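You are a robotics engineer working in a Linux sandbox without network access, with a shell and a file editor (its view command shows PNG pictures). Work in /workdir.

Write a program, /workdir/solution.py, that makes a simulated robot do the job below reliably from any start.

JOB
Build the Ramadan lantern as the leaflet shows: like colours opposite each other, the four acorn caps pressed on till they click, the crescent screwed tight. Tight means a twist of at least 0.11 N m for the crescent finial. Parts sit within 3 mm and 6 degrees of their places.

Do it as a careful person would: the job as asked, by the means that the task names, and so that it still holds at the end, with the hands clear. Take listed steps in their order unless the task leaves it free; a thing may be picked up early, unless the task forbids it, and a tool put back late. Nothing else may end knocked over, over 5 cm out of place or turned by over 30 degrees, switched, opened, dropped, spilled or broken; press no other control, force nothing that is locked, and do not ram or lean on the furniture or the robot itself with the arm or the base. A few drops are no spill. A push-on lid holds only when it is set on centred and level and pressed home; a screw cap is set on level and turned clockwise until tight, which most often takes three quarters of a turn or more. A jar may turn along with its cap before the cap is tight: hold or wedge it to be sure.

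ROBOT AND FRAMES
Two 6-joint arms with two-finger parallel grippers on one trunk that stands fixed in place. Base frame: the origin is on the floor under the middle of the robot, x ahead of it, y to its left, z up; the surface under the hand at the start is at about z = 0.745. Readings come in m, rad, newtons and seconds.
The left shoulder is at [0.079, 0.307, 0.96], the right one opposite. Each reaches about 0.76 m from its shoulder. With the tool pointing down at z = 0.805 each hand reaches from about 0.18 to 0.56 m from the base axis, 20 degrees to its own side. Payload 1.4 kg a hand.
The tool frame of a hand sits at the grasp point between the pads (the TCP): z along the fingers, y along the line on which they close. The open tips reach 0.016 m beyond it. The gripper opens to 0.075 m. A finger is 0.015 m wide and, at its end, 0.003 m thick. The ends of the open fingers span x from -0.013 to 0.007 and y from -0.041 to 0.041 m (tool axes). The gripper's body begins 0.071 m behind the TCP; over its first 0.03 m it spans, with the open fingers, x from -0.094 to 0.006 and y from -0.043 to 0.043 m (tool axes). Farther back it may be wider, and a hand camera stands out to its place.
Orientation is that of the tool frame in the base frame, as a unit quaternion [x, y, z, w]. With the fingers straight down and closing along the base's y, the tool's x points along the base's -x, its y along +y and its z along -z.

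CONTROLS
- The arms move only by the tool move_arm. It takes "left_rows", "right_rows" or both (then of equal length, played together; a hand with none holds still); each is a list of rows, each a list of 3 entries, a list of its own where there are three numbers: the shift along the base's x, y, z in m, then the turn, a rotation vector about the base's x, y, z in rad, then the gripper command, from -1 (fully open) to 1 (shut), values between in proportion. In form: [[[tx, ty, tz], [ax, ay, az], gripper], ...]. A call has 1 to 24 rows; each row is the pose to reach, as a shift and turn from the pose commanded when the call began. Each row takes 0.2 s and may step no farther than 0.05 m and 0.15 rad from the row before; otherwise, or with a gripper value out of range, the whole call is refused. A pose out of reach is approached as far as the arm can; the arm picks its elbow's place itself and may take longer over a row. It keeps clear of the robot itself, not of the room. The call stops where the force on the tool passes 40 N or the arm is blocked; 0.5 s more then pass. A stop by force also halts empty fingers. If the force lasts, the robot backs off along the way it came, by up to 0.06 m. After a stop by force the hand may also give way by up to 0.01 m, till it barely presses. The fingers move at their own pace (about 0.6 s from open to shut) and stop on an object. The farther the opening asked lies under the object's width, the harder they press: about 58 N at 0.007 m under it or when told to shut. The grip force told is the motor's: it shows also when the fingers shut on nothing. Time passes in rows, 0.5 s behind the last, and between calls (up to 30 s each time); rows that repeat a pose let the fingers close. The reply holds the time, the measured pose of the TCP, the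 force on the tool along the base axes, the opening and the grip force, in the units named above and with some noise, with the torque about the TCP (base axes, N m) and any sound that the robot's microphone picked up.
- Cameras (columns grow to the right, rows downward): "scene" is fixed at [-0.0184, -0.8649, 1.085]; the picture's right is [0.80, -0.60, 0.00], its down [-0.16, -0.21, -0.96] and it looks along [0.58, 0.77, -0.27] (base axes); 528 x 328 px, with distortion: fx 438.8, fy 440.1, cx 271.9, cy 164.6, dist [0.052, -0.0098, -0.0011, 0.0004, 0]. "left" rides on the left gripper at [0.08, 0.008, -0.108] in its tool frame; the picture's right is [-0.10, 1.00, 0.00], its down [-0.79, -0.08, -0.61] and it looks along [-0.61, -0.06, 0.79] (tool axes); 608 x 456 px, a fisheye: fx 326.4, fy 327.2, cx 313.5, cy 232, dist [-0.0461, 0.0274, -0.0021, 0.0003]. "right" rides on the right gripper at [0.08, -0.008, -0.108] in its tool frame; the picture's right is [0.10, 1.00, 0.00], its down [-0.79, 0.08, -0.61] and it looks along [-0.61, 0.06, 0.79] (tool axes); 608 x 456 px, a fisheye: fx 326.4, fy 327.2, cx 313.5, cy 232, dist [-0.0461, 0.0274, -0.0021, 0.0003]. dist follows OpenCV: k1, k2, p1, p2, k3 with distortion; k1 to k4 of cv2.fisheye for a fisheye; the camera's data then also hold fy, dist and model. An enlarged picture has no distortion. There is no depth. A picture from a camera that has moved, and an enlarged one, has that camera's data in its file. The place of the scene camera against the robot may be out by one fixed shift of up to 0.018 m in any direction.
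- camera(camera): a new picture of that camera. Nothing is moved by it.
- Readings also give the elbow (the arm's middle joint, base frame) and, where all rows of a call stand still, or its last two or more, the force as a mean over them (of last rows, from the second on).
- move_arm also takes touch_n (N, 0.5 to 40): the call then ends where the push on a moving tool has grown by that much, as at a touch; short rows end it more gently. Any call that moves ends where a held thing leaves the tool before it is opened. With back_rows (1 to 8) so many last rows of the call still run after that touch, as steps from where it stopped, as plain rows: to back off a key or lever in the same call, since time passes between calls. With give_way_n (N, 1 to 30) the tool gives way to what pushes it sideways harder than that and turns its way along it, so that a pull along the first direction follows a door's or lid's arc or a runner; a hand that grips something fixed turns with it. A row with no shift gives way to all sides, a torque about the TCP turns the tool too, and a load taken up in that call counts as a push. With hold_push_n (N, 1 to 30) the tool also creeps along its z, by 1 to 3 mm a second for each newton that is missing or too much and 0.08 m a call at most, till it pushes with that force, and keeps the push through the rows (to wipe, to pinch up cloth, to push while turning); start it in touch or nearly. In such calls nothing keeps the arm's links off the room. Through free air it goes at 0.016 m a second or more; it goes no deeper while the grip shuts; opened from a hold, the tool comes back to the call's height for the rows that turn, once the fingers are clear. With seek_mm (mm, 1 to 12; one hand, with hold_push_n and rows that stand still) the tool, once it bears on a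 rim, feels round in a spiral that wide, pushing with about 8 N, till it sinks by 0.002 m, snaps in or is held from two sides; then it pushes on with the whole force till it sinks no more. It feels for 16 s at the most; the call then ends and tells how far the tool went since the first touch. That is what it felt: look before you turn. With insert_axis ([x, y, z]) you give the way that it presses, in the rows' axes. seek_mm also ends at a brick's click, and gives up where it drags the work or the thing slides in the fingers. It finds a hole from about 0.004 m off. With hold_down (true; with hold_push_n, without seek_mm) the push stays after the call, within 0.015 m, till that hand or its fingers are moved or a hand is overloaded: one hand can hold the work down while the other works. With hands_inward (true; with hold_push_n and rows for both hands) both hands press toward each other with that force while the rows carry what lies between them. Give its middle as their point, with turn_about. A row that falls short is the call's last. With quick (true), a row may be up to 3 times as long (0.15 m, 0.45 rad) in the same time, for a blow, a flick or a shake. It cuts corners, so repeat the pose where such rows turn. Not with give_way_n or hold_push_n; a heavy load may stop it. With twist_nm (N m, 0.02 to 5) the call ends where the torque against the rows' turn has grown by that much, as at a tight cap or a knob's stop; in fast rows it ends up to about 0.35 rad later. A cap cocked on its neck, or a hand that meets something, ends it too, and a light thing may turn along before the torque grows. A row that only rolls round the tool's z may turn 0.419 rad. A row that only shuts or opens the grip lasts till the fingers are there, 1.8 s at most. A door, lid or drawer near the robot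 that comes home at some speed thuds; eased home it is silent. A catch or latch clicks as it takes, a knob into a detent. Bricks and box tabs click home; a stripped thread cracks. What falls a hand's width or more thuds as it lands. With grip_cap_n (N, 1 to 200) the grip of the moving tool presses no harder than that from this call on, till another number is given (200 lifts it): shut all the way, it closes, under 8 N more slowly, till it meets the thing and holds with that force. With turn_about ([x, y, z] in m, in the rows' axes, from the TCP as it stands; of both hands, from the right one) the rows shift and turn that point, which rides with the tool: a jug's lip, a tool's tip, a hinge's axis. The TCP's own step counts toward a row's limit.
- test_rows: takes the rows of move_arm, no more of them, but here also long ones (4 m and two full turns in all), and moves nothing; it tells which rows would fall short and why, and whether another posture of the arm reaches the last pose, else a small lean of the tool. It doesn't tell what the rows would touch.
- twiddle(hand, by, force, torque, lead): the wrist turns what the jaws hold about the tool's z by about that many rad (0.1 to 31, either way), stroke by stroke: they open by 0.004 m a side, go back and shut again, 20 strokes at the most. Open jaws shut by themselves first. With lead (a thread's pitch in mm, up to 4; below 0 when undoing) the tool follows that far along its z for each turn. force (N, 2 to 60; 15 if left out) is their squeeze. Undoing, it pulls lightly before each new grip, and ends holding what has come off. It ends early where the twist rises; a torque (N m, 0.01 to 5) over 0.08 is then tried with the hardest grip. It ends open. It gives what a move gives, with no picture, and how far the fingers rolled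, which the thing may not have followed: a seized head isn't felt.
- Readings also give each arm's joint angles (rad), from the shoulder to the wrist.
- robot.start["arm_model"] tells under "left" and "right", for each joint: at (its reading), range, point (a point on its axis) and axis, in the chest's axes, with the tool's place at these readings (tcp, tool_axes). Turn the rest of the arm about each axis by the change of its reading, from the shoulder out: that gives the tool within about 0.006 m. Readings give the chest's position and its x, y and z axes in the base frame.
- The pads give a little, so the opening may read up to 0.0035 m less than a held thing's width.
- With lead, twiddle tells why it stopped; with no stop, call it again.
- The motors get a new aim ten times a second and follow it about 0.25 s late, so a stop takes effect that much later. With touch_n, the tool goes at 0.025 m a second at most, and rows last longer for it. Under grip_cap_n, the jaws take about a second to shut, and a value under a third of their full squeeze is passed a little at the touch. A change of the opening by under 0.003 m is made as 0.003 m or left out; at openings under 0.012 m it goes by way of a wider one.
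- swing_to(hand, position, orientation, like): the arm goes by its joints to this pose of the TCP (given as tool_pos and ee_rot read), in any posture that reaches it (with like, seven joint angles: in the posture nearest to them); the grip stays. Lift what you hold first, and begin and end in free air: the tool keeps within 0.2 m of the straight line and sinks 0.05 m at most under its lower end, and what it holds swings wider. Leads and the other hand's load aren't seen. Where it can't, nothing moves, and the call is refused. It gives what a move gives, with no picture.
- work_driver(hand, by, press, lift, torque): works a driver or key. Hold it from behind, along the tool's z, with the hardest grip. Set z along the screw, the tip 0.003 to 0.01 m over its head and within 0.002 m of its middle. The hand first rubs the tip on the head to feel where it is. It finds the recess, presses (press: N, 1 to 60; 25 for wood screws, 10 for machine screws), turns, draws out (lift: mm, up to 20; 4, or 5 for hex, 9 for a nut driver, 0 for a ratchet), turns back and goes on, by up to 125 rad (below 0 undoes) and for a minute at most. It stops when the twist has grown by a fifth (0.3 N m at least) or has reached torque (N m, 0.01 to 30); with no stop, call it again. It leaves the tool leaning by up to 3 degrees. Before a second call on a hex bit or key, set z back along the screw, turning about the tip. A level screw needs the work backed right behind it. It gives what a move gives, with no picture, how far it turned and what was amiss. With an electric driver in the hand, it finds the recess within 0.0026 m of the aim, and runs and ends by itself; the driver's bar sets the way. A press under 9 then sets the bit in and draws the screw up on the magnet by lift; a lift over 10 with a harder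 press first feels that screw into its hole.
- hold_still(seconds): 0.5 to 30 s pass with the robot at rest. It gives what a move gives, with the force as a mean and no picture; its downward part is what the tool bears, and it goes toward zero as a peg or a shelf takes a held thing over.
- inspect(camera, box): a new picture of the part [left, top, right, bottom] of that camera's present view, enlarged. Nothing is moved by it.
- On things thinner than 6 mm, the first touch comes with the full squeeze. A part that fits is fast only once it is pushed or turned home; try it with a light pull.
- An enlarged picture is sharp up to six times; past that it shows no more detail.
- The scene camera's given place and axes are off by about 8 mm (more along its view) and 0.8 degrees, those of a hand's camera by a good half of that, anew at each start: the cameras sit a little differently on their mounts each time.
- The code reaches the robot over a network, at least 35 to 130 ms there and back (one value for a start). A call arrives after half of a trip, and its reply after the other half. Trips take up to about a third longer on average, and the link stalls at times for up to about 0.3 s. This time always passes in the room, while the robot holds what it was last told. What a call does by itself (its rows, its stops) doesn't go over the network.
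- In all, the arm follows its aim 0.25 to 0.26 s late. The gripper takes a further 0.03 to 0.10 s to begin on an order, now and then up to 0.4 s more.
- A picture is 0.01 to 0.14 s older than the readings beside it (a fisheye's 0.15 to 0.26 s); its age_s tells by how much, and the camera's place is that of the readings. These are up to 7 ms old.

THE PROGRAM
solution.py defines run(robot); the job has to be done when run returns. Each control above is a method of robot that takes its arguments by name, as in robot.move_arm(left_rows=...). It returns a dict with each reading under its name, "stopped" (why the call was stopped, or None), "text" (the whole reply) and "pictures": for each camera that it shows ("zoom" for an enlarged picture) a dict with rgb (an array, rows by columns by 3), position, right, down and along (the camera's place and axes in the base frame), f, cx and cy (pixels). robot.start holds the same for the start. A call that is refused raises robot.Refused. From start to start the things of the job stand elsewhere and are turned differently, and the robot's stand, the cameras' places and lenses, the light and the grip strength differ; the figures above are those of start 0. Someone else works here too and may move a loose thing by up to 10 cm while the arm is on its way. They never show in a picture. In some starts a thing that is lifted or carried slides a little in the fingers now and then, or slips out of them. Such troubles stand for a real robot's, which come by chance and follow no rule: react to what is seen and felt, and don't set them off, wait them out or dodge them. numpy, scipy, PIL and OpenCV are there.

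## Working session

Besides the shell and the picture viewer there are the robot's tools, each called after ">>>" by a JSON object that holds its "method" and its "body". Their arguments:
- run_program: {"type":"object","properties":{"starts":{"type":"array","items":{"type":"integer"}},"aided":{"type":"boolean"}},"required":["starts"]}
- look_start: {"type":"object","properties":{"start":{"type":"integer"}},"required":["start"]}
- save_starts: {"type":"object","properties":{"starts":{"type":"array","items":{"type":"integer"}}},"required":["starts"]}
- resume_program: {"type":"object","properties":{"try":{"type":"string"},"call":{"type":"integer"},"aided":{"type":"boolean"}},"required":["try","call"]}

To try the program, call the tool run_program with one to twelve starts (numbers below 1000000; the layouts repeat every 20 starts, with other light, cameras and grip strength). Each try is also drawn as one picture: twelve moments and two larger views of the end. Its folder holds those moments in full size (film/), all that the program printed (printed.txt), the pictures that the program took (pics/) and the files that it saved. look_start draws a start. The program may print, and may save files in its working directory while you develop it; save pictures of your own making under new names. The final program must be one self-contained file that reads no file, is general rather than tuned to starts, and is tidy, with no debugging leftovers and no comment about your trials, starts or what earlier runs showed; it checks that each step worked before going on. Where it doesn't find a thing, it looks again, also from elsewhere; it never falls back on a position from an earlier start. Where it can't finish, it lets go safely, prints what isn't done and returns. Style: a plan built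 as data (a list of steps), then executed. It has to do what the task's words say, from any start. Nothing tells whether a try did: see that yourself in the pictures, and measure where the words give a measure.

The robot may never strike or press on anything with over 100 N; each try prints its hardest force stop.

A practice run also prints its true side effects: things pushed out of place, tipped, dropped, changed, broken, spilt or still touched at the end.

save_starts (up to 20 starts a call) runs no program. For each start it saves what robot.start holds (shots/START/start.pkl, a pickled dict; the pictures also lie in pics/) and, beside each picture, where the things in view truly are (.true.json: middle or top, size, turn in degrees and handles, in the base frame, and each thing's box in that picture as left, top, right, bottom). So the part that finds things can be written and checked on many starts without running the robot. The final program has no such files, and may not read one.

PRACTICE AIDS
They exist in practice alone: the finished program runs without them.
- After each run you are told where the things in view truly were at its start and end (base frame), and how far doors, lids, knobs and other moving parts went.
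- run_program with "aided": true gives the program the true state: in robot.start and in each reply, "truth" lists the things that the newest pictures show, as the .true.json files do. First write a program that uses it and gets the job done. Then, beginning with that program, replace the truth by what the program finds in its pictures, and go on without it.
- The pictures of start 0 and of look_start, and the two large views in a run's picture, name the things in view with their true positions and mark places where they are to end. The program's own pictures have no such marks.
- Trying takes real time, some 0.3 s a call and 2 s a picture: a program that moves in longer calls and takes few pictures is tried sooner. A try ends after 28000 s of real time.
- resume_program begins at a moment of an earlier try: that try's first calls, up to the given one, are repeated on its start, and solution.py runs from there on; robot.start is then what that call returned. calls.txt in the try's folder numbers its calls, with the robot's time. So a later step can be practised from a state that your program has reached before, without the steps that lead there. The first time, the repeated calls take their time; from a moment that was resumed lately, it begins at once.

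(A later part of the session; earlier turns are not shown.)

```bash
cd /workdir && cat src/85_build.py src/90_plan.py
```

```text
# ---------------------------------------------------------------------------- building

ATTEMPTS = 8
EASY_REACH = 0.28
BASE_FRICTION = 7.0
BASE_TRAIL = 0.08
PRESS_FORCES = (10, 16, 22, 28, 33, 37)
TIGHT = 0.25
PITCH = 0.8 * MM
MOST_STROKES = 40
STROKE_STEP = 0.035


@dataclass
class Step:
    """One step of the plan. A part's seat is in the lantern's frame; the heights are in millimetres over the seat."""
    text: str
    action: object
    kind: Kind = None
    seat: np.ndarray = None
    entries: tuple = ()      # where the part has to find its way into or onto something
    clear: float = 0.0       # where it is clear of the lantern


def drawn(pose, pulls):
    """The base's pose(s) once its first rod has been shifted so, and how far askew it is pulled. It swings in behind the rod."""
    rod = apply(pose, np.array([ROD_OFFSET, ROD_OFFSET, 0]) * MM)
    askew = wrapped(yaw_of(pose) + np.pi / 4 - np.arctan2(pulls[..., 1], pulls[..., 0]))
    left = 2 * np.arctan(np.tan(askew / 2) * np.exp(-np.linalg.norm(pulls, axis=-1) / BASE_TRAIL))
    return shift(pulls[..., 0], pulls[..., 1]) @ about(rod, turn(Z, left - askew)) @ pose, np.abs(askew)


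class Builder(Handler):
    """Carries out the steps of the plan."""

    @property
    def holder(self):
        return next((arm for arm in self.arms if arm.held), None)

    def carry_out(self, step):
        """Does a step; where something goes wrong, it takes stock and tries again."""
        lost = False
        for attempt in range(ATTEMPTS):
            self.whim = 0.5 * attempt
            try:
                if attempt:
                    lost |= self.free_hands()
                    if step.kind and self.taken(step.seat):
                        return
                    if lost and self.lantern is not None:
                        self.look_for(step)
                    lost = False
                    if self.holder and attempt >= 3:
                        self.set_aside(self.holder)
                return step.action(self, step)
            except Trouble as trouble:
                print(f"While trying to {step.text}: {trouble}")
                lost |= isinstance(trouble, Lost)
        raise Trouble(f"{ATTEMPTS} tries have failed")

    def look_for(self, step):
        """Looks round. A part that is nowhere on the table will be looked for at its seat."""
        self.look_round()
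        if step.kind and not self.holder and not self.perched:
            if sum(thing.kind is step.kind for thing in self.loose + self.built) < step.kind.count:
                self.loose.append(Thing(step.kind, self.lantern @ step.seat))

    def stand_back(self):
        """Puts down what the hands still hold, and parks them."""
        self.free_hands()
        if self.holder:
            self.set_aside(self.holder)
        if self.active:
            self.park(self.active)

    def free_hands(self):
        """Gets the hands out from among the things after a mishap. Returns whether a part has been dropped."""
        dropped = False
        for arm in self.arms:
            if arm.held and arm.width < EMPTY:
                arm.held, arm.weight, dropped = None, 0.0, True
            if arm.way_out is not None:
                arm.relax()
                if not arm.held and not arm.gap:
                    arm.set_gap(max(arm.grip.opening, arm.width + 10 * MM))
                self.withdraw(arm)
            if not arm.command_known:
                arm.take_command()
        return dropped

    def look_over(self, step):
        self.get_bearings()

    # the base

    def plan_drag(self):
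        """How to draw the base nearer to both shoulders, as (hold on a rod, the rod's shift); None if it is near enough."""
        ideal = np.array([SHOULDER_X + EASY_REACH, 0])
        obstacles = self.obstacles(self.arms[0], [BASE])
        least = min(obstacles.clearance(BASE.shape, self.lantern) - 1.5 * MM, 6 * MM)
        pulls = np.mgrid[-0.24:0.1:0.01, -0.16:0.17:0.01].reshape(2, -1).T
        options = []
        for pose in BASE.alike(self.lantern):
            takes = self.holds(BASE.grips, pose[None], lifts(0.08))
            ends, askew = drawn(pose, pulls)
            misses = np.linalg.norm(ends[:, :2, 3] - ideal, axis=1) + 0.012 * askew
            useful = (misses < np.linalg.norm(pose[:2, 3] - ideal) - 0.02) & (askew < 1.5) & self.table.holds(ends[:, :3, 3], 0.09)
            options += [(miss, pull, takes) for miss, pull in zip(misses[useful], pulls[useful]) if takes]
        for _, pull, takes in sorted(options, key=lambda option: option[0]):
            pose = takes[0].pose
            way = drawn(pose, np.linspace(pull, pull / 6, 6))[0]
            if obstacles.clearance(BASE.shape, way[0]) > 12 * MM and all(obstacles.clearance(BASE.shape, each) > least for each in way):
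                take = best_pair(takes, self.holds(BASE.grips, pose[None], shift(*pull) @ lifts(0.08), [BASE], takes))[1]
                if take:
                    return take, pull
        return None

    def slide_base(self, step):
        """Draws the base by one of its rods to where both hands reach all of it."""
        for _ in range(3):
            plan = self.plan_drag()
            if plan is None:
                break
            self.drag(*plan)
        self.lantern = turned_like(self.lantern, np.eye(4))

    def drag(self, take, pull):
        arm, before = take.arm, self.lantern
        tool = self.clasp(take, BASE, 0.08)
        force = BASE_FRICTION * unit([*pull, 0])
        arm.glide(tool, rest=0, push=force)
        arm.glide(shift(*pull) @ tool, 6 * MM, 3, force)
        arm.relax()
        arm.set_gap(24 * MM)
        self.lantern = drawn(take.pose, (arm.tool - tool)[:2, 3])[0] @ inverse(take.pose) @ before
        self.withdraw(arm)
        self.locate_lantern(arm, [self.lantern])

    # the parts

    def line_up(self, step, seats):
        """Fetches the part and brings it just over one of the seats. Returns the arm, and its tool's pose with the part seated."""
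        seats, moves = np.concatenate([step.kind.alike(seat) for seat in seats]), lifts(step.clear * MM)
        if not self.holder:
            self.fetch(step.kind, self.lantern @ seats, moves)
        arm = self.holder
        seat = inverse(self.lantern) @ self.carry(arm, self.lantern @ seats, moves, step.clear * MM)
        self.check_hold(arm)
        if step.kind.flat:
            self.watch_hold(arm)
        for within in (2.5, 0.9):
            tool = self.sight_lantern(arm)[0] @ seat @ inverse(arm.held.pose)
            if arm.aim[2, 3] - tool[2, 3] > (step.entries[0] + 40) * MM:
                arm.settle(shift(z=(step.clear - 12) * MM) @ tool, 2 * MM)
            arm.settle(shift(z=step.entries[0] * MM + HOVER) @ tool, within * MM)
            if within > 1:
                self.check_hold(arm)
        return arm, tool

    def insert(self, step):
        """Puts a part into its seat from above."""
        if self.perched and self.seated(step):
            return
        arm, tool = self.line_up(step, [step.seat])
        for entry in step.entries:
            if arm.aim[2, 3] - tool[2, 3] > (entry + 8) * MM:
                arm.glide(shift(z=(entry + 2) * MM) @ tool, 5 * MM, 2)
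            tool = self.feel_down(arm, tool, entry * MM, min(3.5, entry / 2) * MM, None if entry == step.entries[0] else 1)
        if step.entries[-1] > 6:
            arm.glide(shift(z=2 * MM) @ tool, 5 * MM, 0, LIGHT_PUSH)
            self.feel_down(arm, tool, 4 * MM, 1.5 * MM, 1)
        self.release(arm)
        self.check_seat(arm, step)

    def perch(self, step):
        """Stands a cap loosely on its rod, or on the handiest bare one if the hand that picks it up cannot reach its own."""
        bare = [rod for rod in turn(Z, np.arange(4) * np.pi / 2) @ step.seat if not self.taken(rod)]
        arm, tool = self.line_up(step, [step.seat] if self.perched or self.within_reach(step) else bare)
        self.feel_down(arm, tool, step.entries[0] * MM, 3.5 * MM)
        self.release(arm)

    def stands_on_pin(self, step):
        """Looks whether the part stands upright on its pin, and returns the part's pose in the lantern's frame if it does."""
        if self.perched and not self.holder:
            fit = self.locate(self.perched)
            pose = inverse(self.sight_lantern(self.active)[0]) @ fit.pose
            off = apply(inverse(step.seat), step.kind.middle(pose)) - step.kind.centre
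            if np.linalg.norm(off[:2]) < 5 * MM and off[2] < (step.entries[0] + 1) * MM and pose[2, 2] > 0.9:
                return pose
        return None

    def onto_pin(self, step, put_on):
        """Has the part put on till it is seen to stand on its pin, and returns its pose in the lantern's frame."""
        pose = self.stands_on_pin(step)
        for _ in range(2):
            if pose is None:
                put_on(step)
                pose = self.stands_on_pin(step)
        if pose is None:
            raise Trouble(f"the {step.kind.name} does not stay on its pin")
        return pose

    def press_on(self, step):
        """Stands a cap on its rod, takes it anew from above and presses it down till it clicks."""
        for arm in self.arms:
            arm.heard = ""
        self.onto_pin(step, self.perch)
        holds = self.holds(PRESSING_GRIPS, self.lantern @ CAP.alike(step.seat), lifts(PICK_HEIGHT), [self.perched])
        if not holds:
            raise Trouble(f"the {step.kind.name} cannot be reached from above")
        hold = min(holds, key=lambda hold: hold.cost + hold.grip.cost)
        arm = hold.arm
        tool = self.clasp(replace(hold, pose=shift(z=2 * MM) @ hold.pose), CAP, PICK_HEIGHT)
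        try:
            for force in PRESS_FORCES:
                if not self.clicked:
                    arm.glide(shift(z=-2 * MM) @ tool, rest=2, push=-force * UP)
            arm.glide(arm.aim, rest=0)
        finally:
            if self.clicked:
                self.book(step)
            self.unclasp(arm)
        if self.perched:
            raise Trouble(f"the {step.kind.name} does not click")

    @property
    def clicked(self):
        heard = " ".join(arm.heard for arm in self.arms)
        return heard.count("snap") + heard.count("click") > heard.count("pop")

    def taken(self, seat):
        return any(np.allclose(seat[:3, 3], thing.pose[:3, 3]) for thing in self.built)

    def within_reach(self, step):
        """Whether the arm that has the part, or is nearest to it, can easily bring it to its seat."""
        arms = [self.holder] if self.holder else [self.nearest_arm(thing.middle) for thing in self.loose if thing.kind is step.kind]
        holds = self.holds(SIDE_GRIPS, self.lantern @ step.kind.alike(step.seat), lifts(step.clear * MM))
        return any(hold.arm in arms and hold.cost < 1.8 for hold in holds)

    def screw_on(self, step):
        """Stands the crescent on its stud and turns it clockwise, stroke by stroke, till a fresh grip finds it tight."""
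        pose = self.onto_pin(step, self.start_thread)
        yaw, height = yaw_of(pose), pose[2, 3] - step.seat[2, 3]
        for _ in range(MOST_STROKES):
            turned, stopped = self.stroke(shift(z=np.clip(height, 0, 5 * MM)) @ step.seat @ turn(Z, yaw))
            yaw, height = yaw - turned, height - PITCH * turned / (2 * np.pi)
            if stopped and turned < 12 * DEG and self.seated(replace(step, seat=step.seat @ turn(Z, yaw))):
                return
        raise Trouble(f"the {step.kind.name} does not get tight")

    def start_thread(self, step):
        """Sets the crescent on its stud with a wiggle and a little turn, till a light pull shows that the thread has caught."""
        arm, tool = self.line_up(step, [step.seat])
        for place in self.feelers(tool):
            arm.glide(shift(z=step.entries[0] * MM + HOVER) @ place, 2 * MM, 4)
            goal = shift(z=(step.entries[0] - 3) * MM) @ place
            arm.glide(goal, 2 * MM, 5, LIGHT_PUSH)
            turns = about(apply(goal, arm.held.pose[:3, 3]), turn(Z, np.linspace(0, -8 * DEG, len(WIGGLE))))
            arm.shake_through(WIGGLE @ turns @ goal, 4)
            rest = arm.tool
            arm.glide(shift(z=rest[2, 3] + 6 * MM - goal[2, 3]) @ arm.aim, 2 * MM, 6)
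            if arm.tool[2, 3] < rest[2, 3] + 3 * MM:
                arm.glide(rest, 2 * MM, 5, LIGHT_PUSH)
                return self.release(arm)
        raise Trouble(f"the {step.kind.name} does not catch on its thread")

    def stroke(self, pose):
        """Turns the crescent, which has that pose on the lantern, as far as a hand can.

        Returns how far it has gone, and whether the twist has stopped it.
        """
        poses, thing = self.lantern @ CRESCENT.alike(pose), self.perched
        for angle in np.arange(150, 29, -15) * DEG:
            turns = about(poses[0, :3, 3], turn(Z, np.linspace(0, -angle, 7)))
            holds = self.holds(TURNING_GRIPS, poses, np.concatenate([turns, shift(z=PICK_HEIGHT) @ turns[[0, -1]]]), [thing])
            if holds:
                break
        else:
            raise Trouble("no hand can turn the crescent")
        hold = min(holds, key=lambda hold: hold.cost + hold.grip.cost)
        arm = hold.arm
        tool = self.clasp(hold, CRESCENT, PICK_HEIGHT)
        try:
            arm.glide(tool, rest=3, push=2 * LIGHT_PUSH)
            axis = (tool @ inverse(hold.grip.pose))[:3, 3]
            stopped = arm.twist(about(axis, turn(Z, -np.arange(0, angle, STROKE_STEP))) @ tool, TIGHT)
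        finally:
            turned = -difference(arm.tool, tool)[5]
            thing.pose = self.lantern @ pose @ turn(Z, -turned)
            self.unclasp(arm)
        return turned, stopped

    def seated(self, step):
        """Looks from another place whether the part on the lantern sits in its seat after all."""
        self.locate(self.perched)
        try:
            self.check_seat(self.active, step)
        except Trouble:
            return False
        return True

    def check_seat(self, arm, step):
        """Makes sure that the part which has been let go sits in its seat."""
        thing = self.perched
        lantern, picture = self.sight_lantern(arm)
        seat = min(lantern @ step.kind.alike(step.seat), key=lambda pose: np.abs(pose - thing.pose).sum())
        roots = spread(0.5, 0.5, 0.4, 1), spread(1.5, 4, 2, 3)
        fit = likeliest(picture, step.kind.shape, seat, roots, self.bodies(without=[thing]), step.kind.colour)
        off = difference(fit.pose, seat)
        if fit.quality < GOOD_FIT or np.linalg.norm(off[:2]) > 3 * MM or off[2] > 2.5 * MM:
            raise Trouble(f"the {step.kind.name} does not sit in its place")
        self.book(step)

    def book(self, step):
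        self.loose.remove(self.perched)
        self.built.append(Thing(step.kind, step.seat))
# ---------------------------------------------------------------------------- the plan

def seat(x, y, z, yaw=0):
    return shift(x * MM, y * MM, z * MM) @ turn(Z, yaw * DEG)


CORNERS = square(ROD_OFFSET)[[0, 3, 1, 2]]   # the far ones first
SIDES = ((RED_PANE, ROD_OFFSET, 0, 90), (RED_PANE, -ROD_OFFSET, 0, 90), (GREEN_PANE, 0, -ROD_OFFSET, 0), (GREEN_PANE, 0, ROD_OFFSET, 0))

PLAN = [
    Step("look over the table", Builder.look_over),
    Step("draw the base within reach", Builder.slide_base),
    Step("set the candle holder into the base", Builder.insert, HOLDER, seat(0, 0, 11.5), (5.5,), 128),
    Step("stand the candle in the holder", Builder.insert, CANDLE, seat(0, 0, 14.5), (15,), 125),
    *[Step(f"slide pillar {number} over its rod", Builder.insert, PILLAR, seat(x, y, 11.5), (107.5, 5.5), 128)
      for number, (x, y) in enumerate(CORNERS, 1)],
    *[Step(f"slide a {kind.name} into the grooves", Builder.insert, kind, seat(x, y, 17, yaw), (89.5,), 122)
      for kind, x, y, yaw in SIDES],
    Step("lay the top plate over the rods", Builder.insert, TOP, seat(0, 0, 106.5), (12.5,), 36),
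    *[Step(f"press acorn cap {number} onto its rod", Builder.press_on, CAP, seat(x, y, 109.5), (9.5,), 34)
      for number, (x, y) in enumerate(CORNERS, 1)],
    Step("set the dome into the collar", Builder.insert, DOME, seat(0, 0, 113.5), (9,), 36),
    Step("screw the crescent onto the dome", Builder.screw_on, CRESCENT, seat(0, 0, 178.9), (7.8,), 28),
]


def run(robot):
    builder = Builder(robot)
    for number, step in enumerate(PLAN):
        try:
            builder.carry_out(step)
        except Trouble as trouble:
            print(f"Giving up, since {trouble}. Not done:", *[left.text for left in PLAN[number:]], sep="\n- ")
            break
    else:
        print("The lantern is built.")
    for _ in range(3):
        try:
            return builder.stand_back()
        except Trouble as trouble:
            print(f"While clearing the hands: {trouble}")
```

```bash
cd /workdir && cat src/70_bench.py
```

```text
# ---------------------------------------------------------------------------- the workplace

SURVEY_VIEWS = ((0.27, 0.34, 0, 0, 0), (0.40, 0.35, 0, 10, 0), (0.46, 0.33, 70, 0, -15),
                (0.45, 0.16, 20, 15, 0), (0.36, 0.02, 45, 12, 0), (0.30, 0.16, -35, 5, 0))
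SURVEY_HEIGHT = 1.0
PARKING = (0.23, 0.34, 0, 0, 0)
NARROW_GAP = 16 * MM
OPEN_HAND = gripper_shape(FULL_GAP)
KEEP_OUT = Shape().slab(ring(330, 12), 0, 135)
GOOD_FIT, SURE_FIT = 0.45, 0.58
ARM_DRIFT = spread(1.0, 0.5, 0.2, 0.4) ** 2


@dataclass(eq=False)
class Thing:
    kind: Kind
    pose: np.ndarray

    @property
    def middle(self):
        return self.kind.middle(self.pose)


def high_pose(arm, x, out, inward, tilt, lean):
    """A pose high over the table, mirrored for the arm: out is toward its own side, inward the heading away from it."""
    return shift(x, -arm.side * out, SURVEY_HEIGHT) @ tool_frame(arm.side * inward * DEG, tilt * DEG, arm.side * lean * DEG)


def levelled(pose, height):
    return shift(*pose[:2, 3], height) @ turn(Z, yaw_of(pose))


def turned_like(base, model):
    """Of the poses of the base that are a quarter turn apart, the one that is turned most like the model."""
    return max(BASE.alike(base), key=lambda pose: pose[:2, 0] @ model[:2, 0])


def likeliest(picture, shape, guess, roots, others=(), colour=None, drops=()):
    """Fits a shape that is most likely near the guess (the first spread), but may be farther off (a second one).

    It may also have sunk by one of the drops. The fewer edges show, the clearer a less likely fit has to win.
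    """
    near, *rivals = [fit_shape(picture, shape, guess, root, others, colour, tries) for root, tries in zip(roots, (1, 3))]
    rivals += [fit_shape(picture, shape, shift(z=-drop) @ guess, roots[-1], others, colour) for drop in drops]
    rival = max(rivals, key=lambda fit: fit.quality, default=near)
    return rival if rival.quality > near.quality + 0.04 + 7 / (near.count + 10) else near


def fit_resting(picture, kind, guess, others, tries):
    """Fits a thing that rests on the table about there; one that does not rest in its usual way counts for less."""
    upright = guess[2, 2] > 0.99
    root = spread_about(shift(*kind.middle(guess)), guess, (6, 6, 0.7 if upright else 1.5), (0.4, 0.4, 12) if upright else (7, 7, 12))
    fit = fit_shape(picture, kind.shape, guess, root, others, kind.colour, tries)
    fit.quality -= 0.07 * kind.rests_oddly(guess)
    return fit


def about(point, rotation):
    """The move(s) that rotate about a point."""
    return shift(*point) @ rotation @ shift(*-point)


def surroundings(shape, pose, margin):
    """Points that span a placed shape with a margin around it."""
    corners = shape.corners[::1 + len(shape.corners) // 400]
    return (apply(pose, corners)[:, None] + margin * np.vstack([np.eye(3), -np.eye(3)])).reshape(-1, 3)


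class Bench:
    """The robot's arms and what they know of the table."""

    def __init__(self, robot):
        self.arms = [Arm(robot, "right"), Arm(robot, "left")]
        self.table = Table()
        self.lantern = None      # the pose of the base
        self.built = []          # the parts in the lantern, with poses in its frame
        self.loose = []
        self.fixtures = []
        self.active = None       # the arm that is not parked
        self.random = np.random.default_rng(0)
        self.whim = 0.0          # how much chance has a say in the choice of holds, so that tries differ

    # what is where

    def assembly(self):
        """The lantern as far as it is built, as a kind of thing."""
        shape = Shape().add(BASE.shape)
        for thing in self.built:
            shape.add(thing.kind.shape, thing.pose)
        return replace(BASE, shape=shape)

    def bodies(self, without=()):
        """The shapes and poses of all things on the table."""
        bodies = [(thing.kind.shape, thing.pose) for thing in self.loose if thing not in without]
        if self.lantern is not None and BASE not in without:
            bodies += [(BASE.shape, self.lantern)]
            bodies += [(thing.kind.shape, self.lantern @ thing.pose) for thing in self.built if thing not in without]
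        return bodies

    def on_lantern(self, point):
        return np.abs(apply(inverse(self.lantern), point)[:2]).max() < 60 * MM

    @property
    def perched(self):
        """The part that has been let go on the lantern and is not known to be in its seat, if there is one."""
        return next((thing for thing in self.loose if self.on_lantern(thing.middle)), None)

    def shift_lantern(self, pose):
        """Notes a new pose of the lantern, which takes along what is perched on it."""
        if self.perched:
            self.perched.pose = pose @ inverse(self.lantern) @ self.perched.pose
        self.lantern = pose

    def other(self, arm):
        return self.arms[arm is self.arms[0]]

    def obstacles(self, arm, without=()):
        robot = [(OPEN_HAND, high_pose(self.other(arm), *PARKING))]
        robot += [(ARM_STAND, shift(*each.model.stand[:3, 3])) for each in self.arms]
        fixtures = [each for each in self.fixtures if not any(each is other for other in without)]
        return Obstacles(self.table, self.bodies(without) + fixtures + robot)

    def nearest_arm(self, point):
        return min(self.arms, key=lambda arm: np.linalg.norm(point[:2] - arm.model.stand[:2, 3]))

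    @contextmanager
    def avoiding(self, *bodies):
        """Keeps the hands clear of some more bodies for a while."""
        self.fixtures += bodies
        try:
            yield
        finally:
            del self.fixtures[-len(bodies):]

    # getting about

    def move(self, arm, pose):
        """Takes the tool to a pose through free air."""
        goal = arm.model.joints(pose)
        way = find_way(arm, arm.shape, goal, self.obstacles(arm)) if joint_room(goal) > 0 else None
        if way is None:
            raise NoWay(f"there is no free way for the {arm.name} hand")
        arm.travel(way)
        if not arm.command_known:
            arm.take_command()

    def go(self, arm, pose, gap=None):
        """The same, once the other arm has got out of the way."""
        if self.active not in (None, arm):
            self.park(self.active)
        self.active = arm
        if gap is not None:
            arm.gap = gap
        self.move(arm, pose)

    def go_to_best(self, go, arm, postures, merits):
        """Goes to the best of the postures to which there is a way, and returns its number."""
        for index in np.argsort(-merits)[:6]:
            with suppress(NoWay):
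                go(arm, arm.model.tool(postures[index]))
                return index
        raise NoWay(f"there is no place for the {arm.name} hand to look from")

    def park(self, arm):
        self.go(arm, high_pose(arm, *PARKING))
        self.active = None

    def viewpoints(self, arm, target, distances, tilts, count, margin=25 * MM):
        """Postures, picked at random, from which the arm can look at the target."""
        draw = lambda low, high: self.random.uniform(low, high, 3000)
        poses = arm.viewpoint(target, draw(*distances), arm.bearing(target) + draw(-110, 110) * DEG,
                              draw(*tilts) * DEG, draw(-30, 30) * DEG, draw(10, 22) * DEG)
        obstacles, hand = self.obstacles(arm), arm.shape
        postures = arm.model.joints(poses[arm.model.room(poses) > 0.1])
        free = (joints for joints in postures if abs(joints[4]) < 1.0 and obstacles.room(arm, hand, joints) > margin)
        return np.array(list(itertools.islice(free, count))).reshape(-1, 6)

    # looking round

    def glance(self, arm, pose):
        """A list with a wide picture from that pose; an empty one if there is no way to it."""
        with suppress(NoWay):
            self.go(arm, pose, NARROW_GAP)
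            return [arm.look()]
        return []

    def overview(self, arm, scatter=0.0):
        """Wide pictures of the arm's half of the table."""
        pictures = []
        for view in SURVEY_VIEWS:
            pose = high_pose(arm, *view + scatter * self.random.uniform(-1, 1, 5) * (0.025, 0.025, 25, 8, 8))
            if arm.model.room(pose) > 0.02 and self.obstacles(arm).clearance(OPEN_HAND, pose) > 15 * MM:
                pictures += self.glance(arm, pose)
        return pictures

    def tray_views(self, arm):
        """Wide pictures of the trays on the arm's side, from places far apart."""
        pictures = []
        for pose, _ in self.table.trays:
            if arm is self.nearest_arm(pose[:3, 3]):
                with self.avoiding((KEEP_OUT, pose)):
                    tools = arm.model.tool(self.viewpoints(arm, pose[:3, 3], (0.27, 0.33), (-20, 30), 60))
                    eyes = (tools @ arm.model.mount)[:, :3, 3]
                    gaps = np.linalg.norm(eyes - eyes[:1], axis=1)
                    for _ in range(min(4, len(tools))):
                        best = gaps.argmax()
                        gaps = np.minimum(gaps if pictures else np.inf, np.linalg.norm(eyes - eyes[best], axis=1))
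                        pictures += self.glance(arm, tools[best])
        return pictures

    def map_table(self, pictures):
        """Finds the table, its trays and the leaflet. Returns the survey of what else is there."""
        survey = Survey(pictures)
        if survey.table is None:
            raise Trouble("the table is not in view")
        self.table = replace(survey.table, leaflets=[pose for _, pose in survey.find(LEAFLET, 1)])
        self.fixtures = self.table.rims + [(LEAFLET.shape, pose) for pose in self.table.leaflets]
        return Survey(pictures, self.table)

    def spot_lantern(self, survey):
        """A list with the lantern's rough pose; an empty one if it is not in view."""
        return [levelled(pose, TABLE_Z) for _, pose in survey.find(self.assembly(), 1)]

    def take_stock(self, survey):
        """Finds the parts that are not in the lantern yet."""
        survey.explain(self.assembly().shape, self.lantern)
        self.loose = [self.perched] if self.perched else []
        known = self.built + self.loose
        for kind in LARGEST_FIRST:
            for _, pose in survey.find(kind, kind.count - sum(thing.kind is kind for thing in known)):
                survey.explain(kind.shape, pose)
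                self.loose.append(Thing(kind, pose))

    def look_round(self):
        """Finds all things anew, from other places than before; with a part in one hand, only the lantern."""
        arms = sorted((arm for arm in self.arms if not arm.held), key=lambda arm: arm is not self.active)
        survey = Survey([picture for arm in arms for picture in self.overview(arm, 1.0) + self.tray_views(arm)], self.table)
        self.locate_lantern(arms[-1], [self.lantern] + self.spot_lantern(survey))
        if len(arms) == 2:
            self.take_stock(survey)

    def calibrate(self, arm):
        """Looks at the base from many sides, until the arm's errors are known."""
        arm.gap = FULL_GAP
        calibration = Calibration(arm, self.lantern)
        postures = self.viewpoints(arm, self.lantern[:3, 3] + [0, 0, 0.03], (0.22, 0.34), (-25, 55), 120)
        agreeing = 0
        for _ in range(min(18, len(postures))):
            doubts = calibration.doubts(postures)
            best = self.go_to_best(self.go, arm, postures, np.linalg.slogdet(doubts)[1] - np.abs(postures - arm.joints).max(1))
            postures = np.delete(postures, best, 0)
            picture = arm.look(surroundings(BASE.shape, self.lantern, 15 * MM))
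            fit = fit_shape(picture, BASE.shape, self.lantern, np.linalg.cholesky(doubts[best] + 4 * VIEW_NOISE))
            if fit.quality > 0.55:
                agreeing = calibration.add(picture, fit)
            if agreeing >= 10:
                break
        if agreeing < 8:
            raise Trouble(f"the {arm.name} arm's views of the base do not agree")

    def square_up(self):
        """Moves the frame of the map, which the first sight of the base has set, to lie square to the shoulders."""
        right, left = (arm.model.stand[:2, 3] for arm in self.arms)
        move = shift(SHOULDER_X) @ turn(Z, np.arctan2(*(left - right))) @ shift(*-(left + right) / 2)
        self.lantern = move @ self.lantern
        for arm in self.arms:
            errors = arm.model.errors.copy()
            errors[4] = difference(move @ arm.model.stand, arm.shoulder)
            arm.model = arm.model.with_errors(errors)

    def get_bearings(self):
        for arm in self.arms:
            arm.take_command()
        self.park(self.arms[1])
        pictures = {arm: self.overview(arm) for arm in self.arms}
        spots = self.spot_lantern(self.map_table(sum(pictures.values(), [])))
        if not spots:
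            raise Trouble("the base is not in view")
        self.lantern = spots[0]
        for arm in self.arms[::-1]:
            pictures[arm] += self.tray_views(arm)
            with self.avoiding((KEEP_OUT, self.lantern)):
                self.calibrate(arm)
        self.square_up()
        for arm in self.arms:
            for picture in pictures[arm]:
                picture.place(arm.model)
        self.take_stock(self.map_table(sum(pictures.values(), [])))
        self.fixtures += [(STANDS[thing.kind], thing.pose) for thing in self.loose if thing.kind in STANDS and thing.pose[2, 2] > 0.9]

    # looking closely

    def examine(self, arm, kind, pose, others, anew=False):
        """Goes where the thing shows well, nearby or (anew) far from here, and fits it there; the pose need only be rough."""
        middle, size = kind.middle(pose), np.ptp(kind.shape.corners, axis=0).max()
        if self.active not in (None, arm):
            self.park(self.active)
        postures = self.viewpoints(arm, middle, (0.18 + 0.4 * size, 0.21 + 0.6 * size), (-15, 35), 12)
        shown = np.array([len(Picture(arm.lens, arm.model, joints, 0.0, arm.gap).edges(kind.shape, pose, others)[0])
                          for joints in postures])
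        merits = shown / (shown.max(initial=0) + 1) + (0.3 if anew else -0.1) * np.abs(postures - arm.joints).max(1)
        self.go_to_best(self.go, arm, postures, merits)
        picture = arm.look(surroundings(kind.shape, pose, 14 * MM))
        if kind.name != BASE.name and self.on_lantern(middle):
            roots = spread_about(shift(*middle), pose, (2, 2, 2), (2, 2, 4)), spread_about(shift(*middle), pose, (4, 4, 5), (8, 8, 15))
            guesses = pose @ turn(Z, np.arange(0, anew * kind.period + 0.01, 30 * DEG))
            return max((likeliest(picture, kind.shape, guess, roots, others, kind.colour) for guess in guesses), key=Fit.merit)
        guesses = kind.ways_to_rest([*middle[:2], self.table.floor(middle)], yaw_of(pose))
        return max((fit_resting(picture, kind, guess, others, 1 + 6 // len(guesses)) for guess in guesses), key=Fit.merit)

    def locate(self, thing):
        """Looks at a loose thing closely, and once more if the first look leaves a doubt. If it is not there, it is struck off."""
        there = self.nearest_arm(thing.middle), thing.kind, thing.pose, self.bodies(without=[thing])
        fit = self.examine(*there)
        if fit.quality < SURE_FIT:
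            fit = max(fit, self.examine(*there, anew=True), key=Fit.merit)
        if fit.quality < GOOD_FIT:
            self.loose.remove(thing)
            raise Lost(f"the {thing.kind.name} is not where it was")
        thing.pose = fit.pose
        return fit

    def locate_lantern(self, arm, guesses):
        """Looks closely for the lantern at one rough pose after the other."""
        assembly = self.assembly()
        with self.avoiding(*[(assembly.shape, guess) for guess in guesses]):
            for anew, guess in itertools.product((False, True), guesses):
                fit = self.examine(arm, assembly, turned_like(guess, self.lantern), self.bodies(without=[BASE]), anew)
                if fit.quality > GOOD_FIT:
                    return self.shift_lantern(turned_like(levelled(fit.pose, TABLE_Z), self.lantern))
        raise Lost("the lantern is not where it was")

    def sight_lantern(self, arm, focus=None, in_front=()):
        """The lantern's pose as the arm's camera sees it now; focus is the world points to enlarge."""
        shape = self.assembly().shape
        picture = arm.look(surroundings(shape, self.lantern, 3 * MM) if focus is None else focus)
        others = self.bodies(without=[BASE]) + list(in_front)
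        others += [(each.held.kind.shape, each.tool @ each.held.pose) for each in self.arms if each.held]
        fit = likeliest(picture, shape, self.lantern, (spread(1.2, 0.4, 0.15, 0.6), spread(5, 0.7, 0.2, 3)), others)
        if fit.quality < GOOD_FIT:
            raise Lost("the lantern is not where it was")
        self.lantern = levelled(fit.pose, TABLE_Z)
        return fit.pose, picture
```

```bash
cd /workdir && cat src/40_arm.py src/55_survey.py
```

```text
# ---------------------------------------------------------------------------- arms

FRICTION_BAND = np.array([6, 17, -12, 10, 11, 9]) * 1e-3
USUAL_LAG = np.array([0, 0.3, 3, -2, 0, 0]) * 1e-3
ROWS_PER_CALL = 24
UP, NO_PUSH = np.array([0.0, 0.0, 1.0]), np.zeros(3)


class Arm:
    """One arm with its camera. It is commanded by joint angles and steered by true poses of the tool."""

    def __init__(self, robot, name):
        self.robot, self.name = robot, name
        self.side = 1 if name == "right" else -1
        self.shoulder = shift(SHOULDER_X, -self.side * SHOULDER_Y, SHOULDER_Z)
        self.note(robot.start)
        self.lens = robot.start["pictures"][name]
        self.model = ArmModel(self.shoulder, inverse(self.nominal(self.joints)) @ camera_pose(self.lens))
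        self.goal = self.command = self.joints
        self.command_known = False
        self.gap = FULL_GAP
        self.lag = USUAL_LAG
        self.push = NO_PUSH
        self.weight, self.weight_at = 0.0, np.zeros(3)
        self.wood = USUAL_WOOD
        self.heard = ""
        self.held = None         # the part in the hand, with its pose in the tool's frame
        self.grip = None         # how it was taken
        self.way_out = None      # while the hand is down among things: the height at which it is free again

    def nominal(self, joints):
        """The tool pose as the robot itself reckons it."""
        return self.shoulder @ joint_frames(joints)[-1]

    def note(self, reply):
        """Keeps a reply's readings; the tool's position makes the rounded joint angles finer."""
        q = reply[f"{self.name}_joint angles"]
        joints = np.array([self.side * q[0], q[1], q[3], q[4], self.side * (q[5] - np.pi / 2), self.side * q[6]])
        places = self.nominal(joints + np.vstack([np.zeros(6), 1e-5 * np.eye(6)]))[:, :3, 3]
        slopes = (places[1:] - places[0]).T / 1e-5
        miss = reply[f"{self.name}_tool_pos"] - places[0]
        self.joints = joints + slopes.T @ np.linalg.solve(slopes @ slopes.T + 0.1 * np.eye(3), miss)
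        self.width = reply[f"{self.name}_grip_width"]
        self.reply = reply

    @property
    def tool(self):
        return self.model.tool(self.joints, self.command - self.joints)

    @property
    def aim(self):
        """The pose at which the tool is meant to be."""
        return self.model.tool(self.goal)

    @property
    def shape(self):
        """The hand with what it holds."""
        if self.held:
            return gripper_shape(self.width).add(self.held.kind.shape, self.held.pose)
        return gripper_shape(max(self.gap, self.width))

    def take_command(self):
        """Makes the robot's commanded pose a known one, at the arm's present posture. Needs free air."""
        pose = self.nominal(self.joints)
        try:
            reply = self.robot.swing_to(hand=self.name, position=pose[:3, 3].tolist(),
                                        orientation=Rotation.from_matrix(pose[:3, :3]).as_quat().tolist())
        except self.robot.Refused:
            return
        self.goal = self.command = self.joints
        self.command_known = not reply["stopped"]
        self.note(reply)

    def play(self, commands, **options):
        """Sends joint commands, one a row. Returns why the robot stopped, or None."""
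        grip = float(np.clip(1 - 2 * self.gap / FULL_GAP, -1, 1))
        for first in range(0, len(commands), ROWS_PER_CALL):
            batch = np.array(commands[first:first + ROWS_PER_CALL])
            changes = difference(self.nominal(batch), self.nominal(self.command))
            rows = [[change[:3].tolist(), change[3:].tolist(), grip] for change in changes]
            self.note(self.robot.move_arm(**{f"{self.name}_rows": rows}, **options))
            self.heard += str(self.reply.get("heard", ""))
            short = "out of reach" in self.reply["text"]
            stop = self.reply["stopped"] or ("it fell short" if short and np.abs(batch[-1] - self.joints).max() > 0.04 else None)
            self.command_known &= not (stop or short)
            self.command = batch[-1]
            if stop:
                self.goal = self.command = self.joints
                return stop
        return None

    def follow(self, postures, push=NO_PUSH, swing=0.0):
        """Goes through the postures, a row each, bearing the load and pushing with a force."""
        lead = strain_for(postures, self.weight * UP, self.weight_at) + strain_for(postures, push, np.zeros(3))
        self.goal = postures[-1]
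        stop = self.play(postures + lead + swing - self.lag)
        if stop:
            raise Trouble(f"the {self.name} arm was stopped: {stop}")

    def travel(self, postures, speed=1.0):
        """A brisk move through free air, in rows as long as is allowed, easing in and out."""
        corners = np.vstack([self.goal, postures])
        fine = np.vstack([corners[:1]] + [np.linspace(a, b, 13)[1:] for a, b in zip(corners, corners[1:])])
        poses = self.nominal(fine)
        steps = difference(poses[1:], poses[:-1])
        effort = np.maximum(np.linalg.norm(steps[:, :3], axis=1) / 0.044, np.linalg.norm(steps[:, 3:], axis=1) / 0.13)
        done = np.r_[0, np.cumsum(effort / speed + 1e-9)]
        shares = np.r_[0.5, np.ones(max(0, int(np.ceil(done[-1] - 1.2)))), 0.5, 0.2]
        marks = np.cumsum(shares) / shares.sum() * done[-1]
        self.follow(np.stack([np.interp(marks, done, fine[:, j]) for j in range(6)], 1))

    def shake_through(self, poses, rest=0, push=None):
        """Follows the poses, a row each, and stays on the last for some rows more. The push changes gradually.

        The commands swing to and fro across the joints' friction, so that no joint sticks short of its goal.
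        """
        postures = self.model.joints(np.concatenate([poses, np.repeat(poses[-1:], rest + 1, 0)]))
        if joint_room(postures).min() < -0.01:
            raise Trouble(f"a pose is out of the {self.name} arm's reach")
        swing = np.r_[np.full(len(poses), 1.25), np.linspace(1.3, 0.6, rest), 0]
        swing = np.outer(swing * (-1) ** np.arange(len(swing))[::-1], FRICTION_BAND)
        swing += 0.5 * np.abs(FRICTION_BAND) * np.tanh(np.diff(postures, axis=0, prepend=[self.goal]) / 0.003)
        before, self.push = self.push, self.push if push is None else push
        ramp = (np.arange(1, len(swing) + 1) / max(1, np.linalg.norm(self.push - before) / 1.5)).clip(max=1)
        self.follow(postures, before + np.outer(ramp, self.push - before), swing)

    def glide(self, goal, step=5 * MM, rest=7, push=NO_PUSH):
        """An exact move on a straight line."""
        change = difference(goal, self.aim)
        count = max(np.linalg.norm(change[:3]) / step, np.linalg.norm(change[3:]) / min(0.08, 8 * step),
                    np.linalg.norm(push - self.push) / 1.5 - rest)
        self.shake_through(between(self.aim, goal, int(count) + 1), rest, push)

    def settle(self, goal, within=1.0 * MM, step=8 * MM):
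        """Brings the tool to a pose in free air, and learns how far the joints rest from their commands."""
        for _ in range(3):
            self.glide(goal, step, rest=8)
            off, late = difference(self.tool, goal)[:3], self.joints - self.goal
            if off[2] > 11 * MM:
                self.lag = USUAL_LAG
                raise Lost(f"something is under the {self.name} hand")
            self.lag = (self.lag + 0.15 * late + 0.6 * (late - late.clip(-0.006, 0.006))).clip(-0.018, 0.018)
            if np.linalg.norm(off * [1, 1, 0.5]) < within:
                return

    def twist(self, poses, torque):
        """Turns through the poses, a row each. Returns whether the torque against the turn has grown by that much."""
        postures = self.model.joints(poses)
        lead = strain_for(postures, self.push, np.zeros(3))
        lead += 0.7 * np.abs(FRICTION_BAND) * np.tanh(np.diff(postures, axis=0, prepend=postures[:1]) / 0.001)
        self.goal = postures[-1]
        stop = self.play(postures + lead - self.lag, twist_nm=torque)
        if stop and "twist" not in stop and "torque" not in stop:
            raise Trouble(f"the {self.name} arm was stopped: {stop}")
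        return bool(stop)

    def relax(self):
        """Takes all push off the tool, where it stands."""
        self.goal, self.push = self.joints, NO_PUSH
        self.play(np.linspace(self.command, self.joints, int(np.abs(self.joints - self.command).max() / 0.03) + 2)[1:])

    def set_gap(self, gap, rows=1):
        self.gap = float(np.clip(gap, 0, FULL_GAP))
        self.play([self.command] * rows)

    def look(self, points=None):
        """A picture; given world points, an enlarged one of the part of the view that holds them."""
        if points is None:
            shot = self.robot.camera(camera=self.name)["pictures"][self.name]
        else:
            pixels = Picture(self.lens, self.model, self.joints, 0.0, self.gap).project(points)
            size = np.array(self.lens["rgb"].shape[1::-1])
            low, high = pixels.min(0).clip(0, size), pixels.max(0).clip(0, size)
            half = np.clip((high - low).max() / 2, 60, 200)
            centre = ((low + high) / 2).clip(half, size - half)
            box = np.r_[centre - half, centre + half].astype(int).tolist()
            shot = self.robot.inspect(camera=self.name, box=box)["pictures"]["zoom"]
        joints = solve_joints(inverse(self.shoulder) @ camera_pose(shot) @ inverse(self.model.nominal_mount))
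        picture = Picture(shot, self.model, joints, self.command - joints, self.width, self.wood)
        if points is None:
            self.wood = picture.measure_wood()
        return picture

    def viewpoint(self, target, distance, heading, tilt, lean=0.0, above=10 * DEG):
        """Tool pose(s) that show the target at that distance and that angle above the middle of the picture."""
        frame = tool_frame(heading, tilt, lean)
        sight = self.model.mount @ turn(X, above) @ shift(z=distance)
        return shift(*target) @ frame @ shift(*-np.moveaxis(sight[..., :3, 3], -1, 0))

    def bearing(self, point):
        """The direction from the shoulder to a point."""
        return np.arctan2(point[1] - self.shoulder[1, 3], point[0] - self.shoulder[0, 3])
# ---------------------------------------------------------------------------- finding things

AREA_LOW, AREA_SIZE = np.array([0.12, -0.78]), np.array([0.72, 1.56])
TRAY_FLOOR = 5 * MM


@dataclass
class Table:
    """The table's near and side edges, its trays as (pose, half sizes), and the pose of each leaflet on it."""
    near: float = 0.2
    right: float = -0.45
    left: float = 0.45
    trays: list = field(default_factory=list)
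    leaflets: list = field(default_factory=list)

    @cached_property
    def rims(self):
        return [(tray_shape(*half / MM), pose) for pose, half in self.trays]

    def holds(self, points, margin=0.0):
        x, y = points[..., 0], points[..., 1]
        return (x > self.near + margin) & (y > self.right + margin) & (y < self.left - margin)

    def floor(self, points, margin=0.0):
        """The height of what lies under the points."""
        on_tray = np.zeros(points.shape[:-1], bool)
        for pose, half in self.trays:
            on_tray |= (np.abs((points[..., :2] - pose[:2, 3]) @ pose[:2, :2]) < half + margin).all(-1)
        return TABLE_Z + TRAY_FLOOR * on_tray


class Survey:
    """Finds things by their colour and bulk in wide pictures taken from several places."""

    def __init__(self, pictures, table=None):
        self.pictures, self.table = pictures, Table()
        self.labels = [picture.materials.copy() for picture in pictures]
        for picture, labels in zip(pictures, self.labels):
            self.blank(picture, labels, picture.gripper, picture.tool, 9)
        self.table = table or self.map_table()
        if self.table:
            self.blank_room()

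    @staticmethod
    def blank(picture, labels, shape, pose, margin):
        for _, corners in shape.blocks:
            corners = apply(pose, corners[::1 + len(corners) // 50])
            pixels = picture.project(((corners[:, None] + corners) / 2).reshape(-1, 3))
            hull = cv2.convexHull(pixels.round().astype(np.int32))
            cv2.fillConvexPoly(labels, hull, UNSEEN)
            cv2.polylines(labels, [hull], True, UNSEEN, 2 * margin + 1)

    def blank_room(self):
        corners = np.c_[rectangle(self.table.near, 1.2, self.table.right, self.table.left), np.full(4, TABLE_Z)]
        border = np.vstack([np.linspace(a, b, 40) for a, b in zip(corners, np.roll(corners, -1, 0))])
        for picture, labels in zip(self.pictures, self.labels):
            top = cv2.fillPoly(np.zeros_like(labels), [picture.project(border).round().astype(np.int32)], 1)
            labels[top == 0] = UNSEEN
        for pose in self.table.leaflets:
            self.explain(LEAFLET_PROP, pose)

    def explain(self, shape, pose):
        """Leaves a thing that is known out of what follows."""
        for picture, labels in zip(self.pictures, self.labels):
            self.blank(picture, labels, shape, pose, 2)

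    def votes(self, height, cell, colours, contrary):
        """For each cell of a grid at that height over the floor: how many views show the colours, and how many the contrary."""
        coarse = np.round(AREA_SIZE / cell / 4).astype(int)
        places = AREA_LOW + (np.moveaxis(np.indices(coarse), 0, -1) + 0.5) * 4 * cell
        points = np.dstack([places, self.table.floor(places) + height])
        size = tuple(4 * coarse[::-1])
        code = np.zeros((UNSEEN + 1, 2), np.float32)
        code[colours, 0] = code[contrary, 1] = 1
        total = 0
        for picture, labels in zip(self.pictures, self.labels):
            pixels = cv2.resize(picture.project(points).astype(np.float32), size)
            nearness = (0.7 - np.linalg.norm(points - picture.camera[:3, 3], axis=2)) / 0.25
            weight = cv2.resize(nearness.clip(0, 1).astype(np.float32), size)
            total = total + cv2.remap(code[labels], pixels, None, cv2.INTER_LINEAR) * weight[..., None]
        return total[..., 0], total[..., 1]

    def map_table(self):
        """The table with its trays; None if too little of it is in view."""
        cell = 3 * MM
        wood, grey = self.votes(2 * MM, cell, [WOOD], [GREY])
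        regions, count = ndimage.label(ndimage.binary_opening(wood > grey + 0.05, iterations=2))
        sizes = np.bincount(regions.ravel(), minlength=2)[1:] * cell ** 2
        if sizes.max() < 0.08:
            return None
        top = cv2.fillConvexPoly(np.zeros(wood.shape, np.uint8),
                                 cv2.convexHull(np.argwhere(regions == sizes.argmax() + 1)[:, ::-1].astype(np.int32)), 1)
        near = int(np.percentile(top[:, top.any(0)].argmax(0), 50))
        band = top[near + 15:near + 120]
        right, left = np.median(band.argmax(1)), band.shape[1] - np.median(band[:, ::-1].argmax(1))
        table = Table(AREA_LOW[0] + near * cell, AREA_LOW[1] + right * cell, AREA_LOW[1] + left * cell)
        regions, count = ndimage.label(ndimage.binary_opening((grey > wood) & ndimage.binary_erosion(top, iterations=6), iterations=3))
        for index in range(1, count + 1):
            cells = np.argwhere(regions == index).astype(np.float32)
            centre, size, angle = cv2.minAreaRect(cells)
            if len(cells) * cell ** 2 > 0.03 and len(cells) > 0.6 * size[0] * size[1]:
                pose = shift(*(AREA_LOW + (np.array(centre) + 0.5) * cell), TABLE_Z) @ turn(Z, angle * DEG)
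                table.trays.append((pose, np.array(size) * cell / 2))
        return table

    def find(self, kind, count, least=0.22):
        """The likeliest places of a kind of thing, best first, as (score, pose)."""
        found = []
        for rest in kind.rests if count > 0 else ():
            heights, inside, outside = stencil(kind.shape, rest)
            reach = np.linalg.norm(inside[:, :2], axis=1).max()
            cell = 2 * MM if reach < 0.05 else 3 * MM if reach < 0.1 else 6 * MM
            votes = [self.votes(height, cell, [kind.colour], [WOOD, GREY]) for height in heights]
            pad = int(np.linalg.norm(outside[:, :2], axis=1).max() / cell + reach / cell) + 2
            filled = np.pad([(yes - no) / (yes + no + 0.7) for yes, no in votes], ((0, 0), (pad, pad), (pad, pad)))
            hollow = np.linalg.norm(inside[:, :2], axis=1).min()
            near = ndimage.maximum_filter(filled[np.bincount(inside[:, 2].astype(int)).argmax()], 2 * int(hollow / cell) + 1)
            cells = np.argwhere(near[pad:-pad, pad:-pad] > 0.1)
            cells = cells[self.table.holds(AREA_LOW + cells * cell)] + pad
            if not len(cells):
                continue
            period = kind.period if rest[2, 2] > 0.99 else 2 * np.pi
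            yaws = np.arange(0, period, min(1.5 * cell / reach, 0.2)) if period else [0.0]
            flat, centres = filled.ravel(), np.ravel_multi_index((0, *cells.T), filled.shape)
            points = np.vstack([inside, outside])
            signs = np.r_[np.full(len(inside), 1 / len(inside)), np.full(len(outside), -0.4 / len(outside))]
            scores = np.zeros((len(yaws), len(cells)))
            for row, yaw in enumerate(yaws):
                steps = np.rint(points[:, :2] @ turn(Z, yaw)[:2, :2].T / cell).astype(int)
                offsets = (points[:, 2].astype(int) * filled.shape[1] + steps[:, 0]) * filled.shape[2] + steps[:, 1]
                scores[row] = flat[centres[:, None] + offsets] @ signs
            best = scores.max(0)
            for index in np.argsort(-best)[:400]:
                place = AREA_LOW + (cells[index] - pad + 0.5) * cell
                pose = shift(*place, self.table.floor(place)) @ turn(Z, yaws[scores[:, index].argmax()]) @ rest
                found.append((best[index] - 0.15 * kind.rests_oddly(rest), pose))
        chosen = []
        for score, pose in sorted(found, key=lambda entry: -entry[0]):
            if score > least and len(chosen) < count and all(
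                    np.linalg.norm(kind.middle(pose) - kind.middle(other)) > kind.spacing for _, other in chosen):
                chosen.append((score, pose))
        return chosen


def stencil(shape, rest):
    """Some levels through a resting shape, with points (x, y, level's number) on its surface and points beside it."""
    random = np.random.default_rng(0)
    skin = apply(rest, random.permutation(shape.skin))
    heights = np.unique((np.percentile(skin[:, 2], [7, 25, 45, 65, 88]) / (3 * MM)).round().clip(0.5)) * 3 * MM
    gaps = np.abs(skin[:, 2:] - heights)
    inside = np.c_[skin[:, :2], gaps.argmin(1)][gaps.min(1) < 3 * MM][:120]
    margin = 3 * MM + 0.01 * np.ptp(skin, axis=0).max()
    beside = random.uniform(skin[:, :2].min(0) - 4 * margin, skin[:, :2].max(0) + 4 * margin, (8000, 2))
    levels = random.integers(len(heights), size=len(beside))
    local = apply(inverse(rest), np.c_[beside, heights[levels]])
    distance = shape.distance(local)
    over = shape.hides(local, apply(inverse(rest), np.array([0, 0, -10.0])))
    return heights, inside, np.c_[beside, levels][(distance > margin) & (distance < 3 * margin) & ~over][:80]
```

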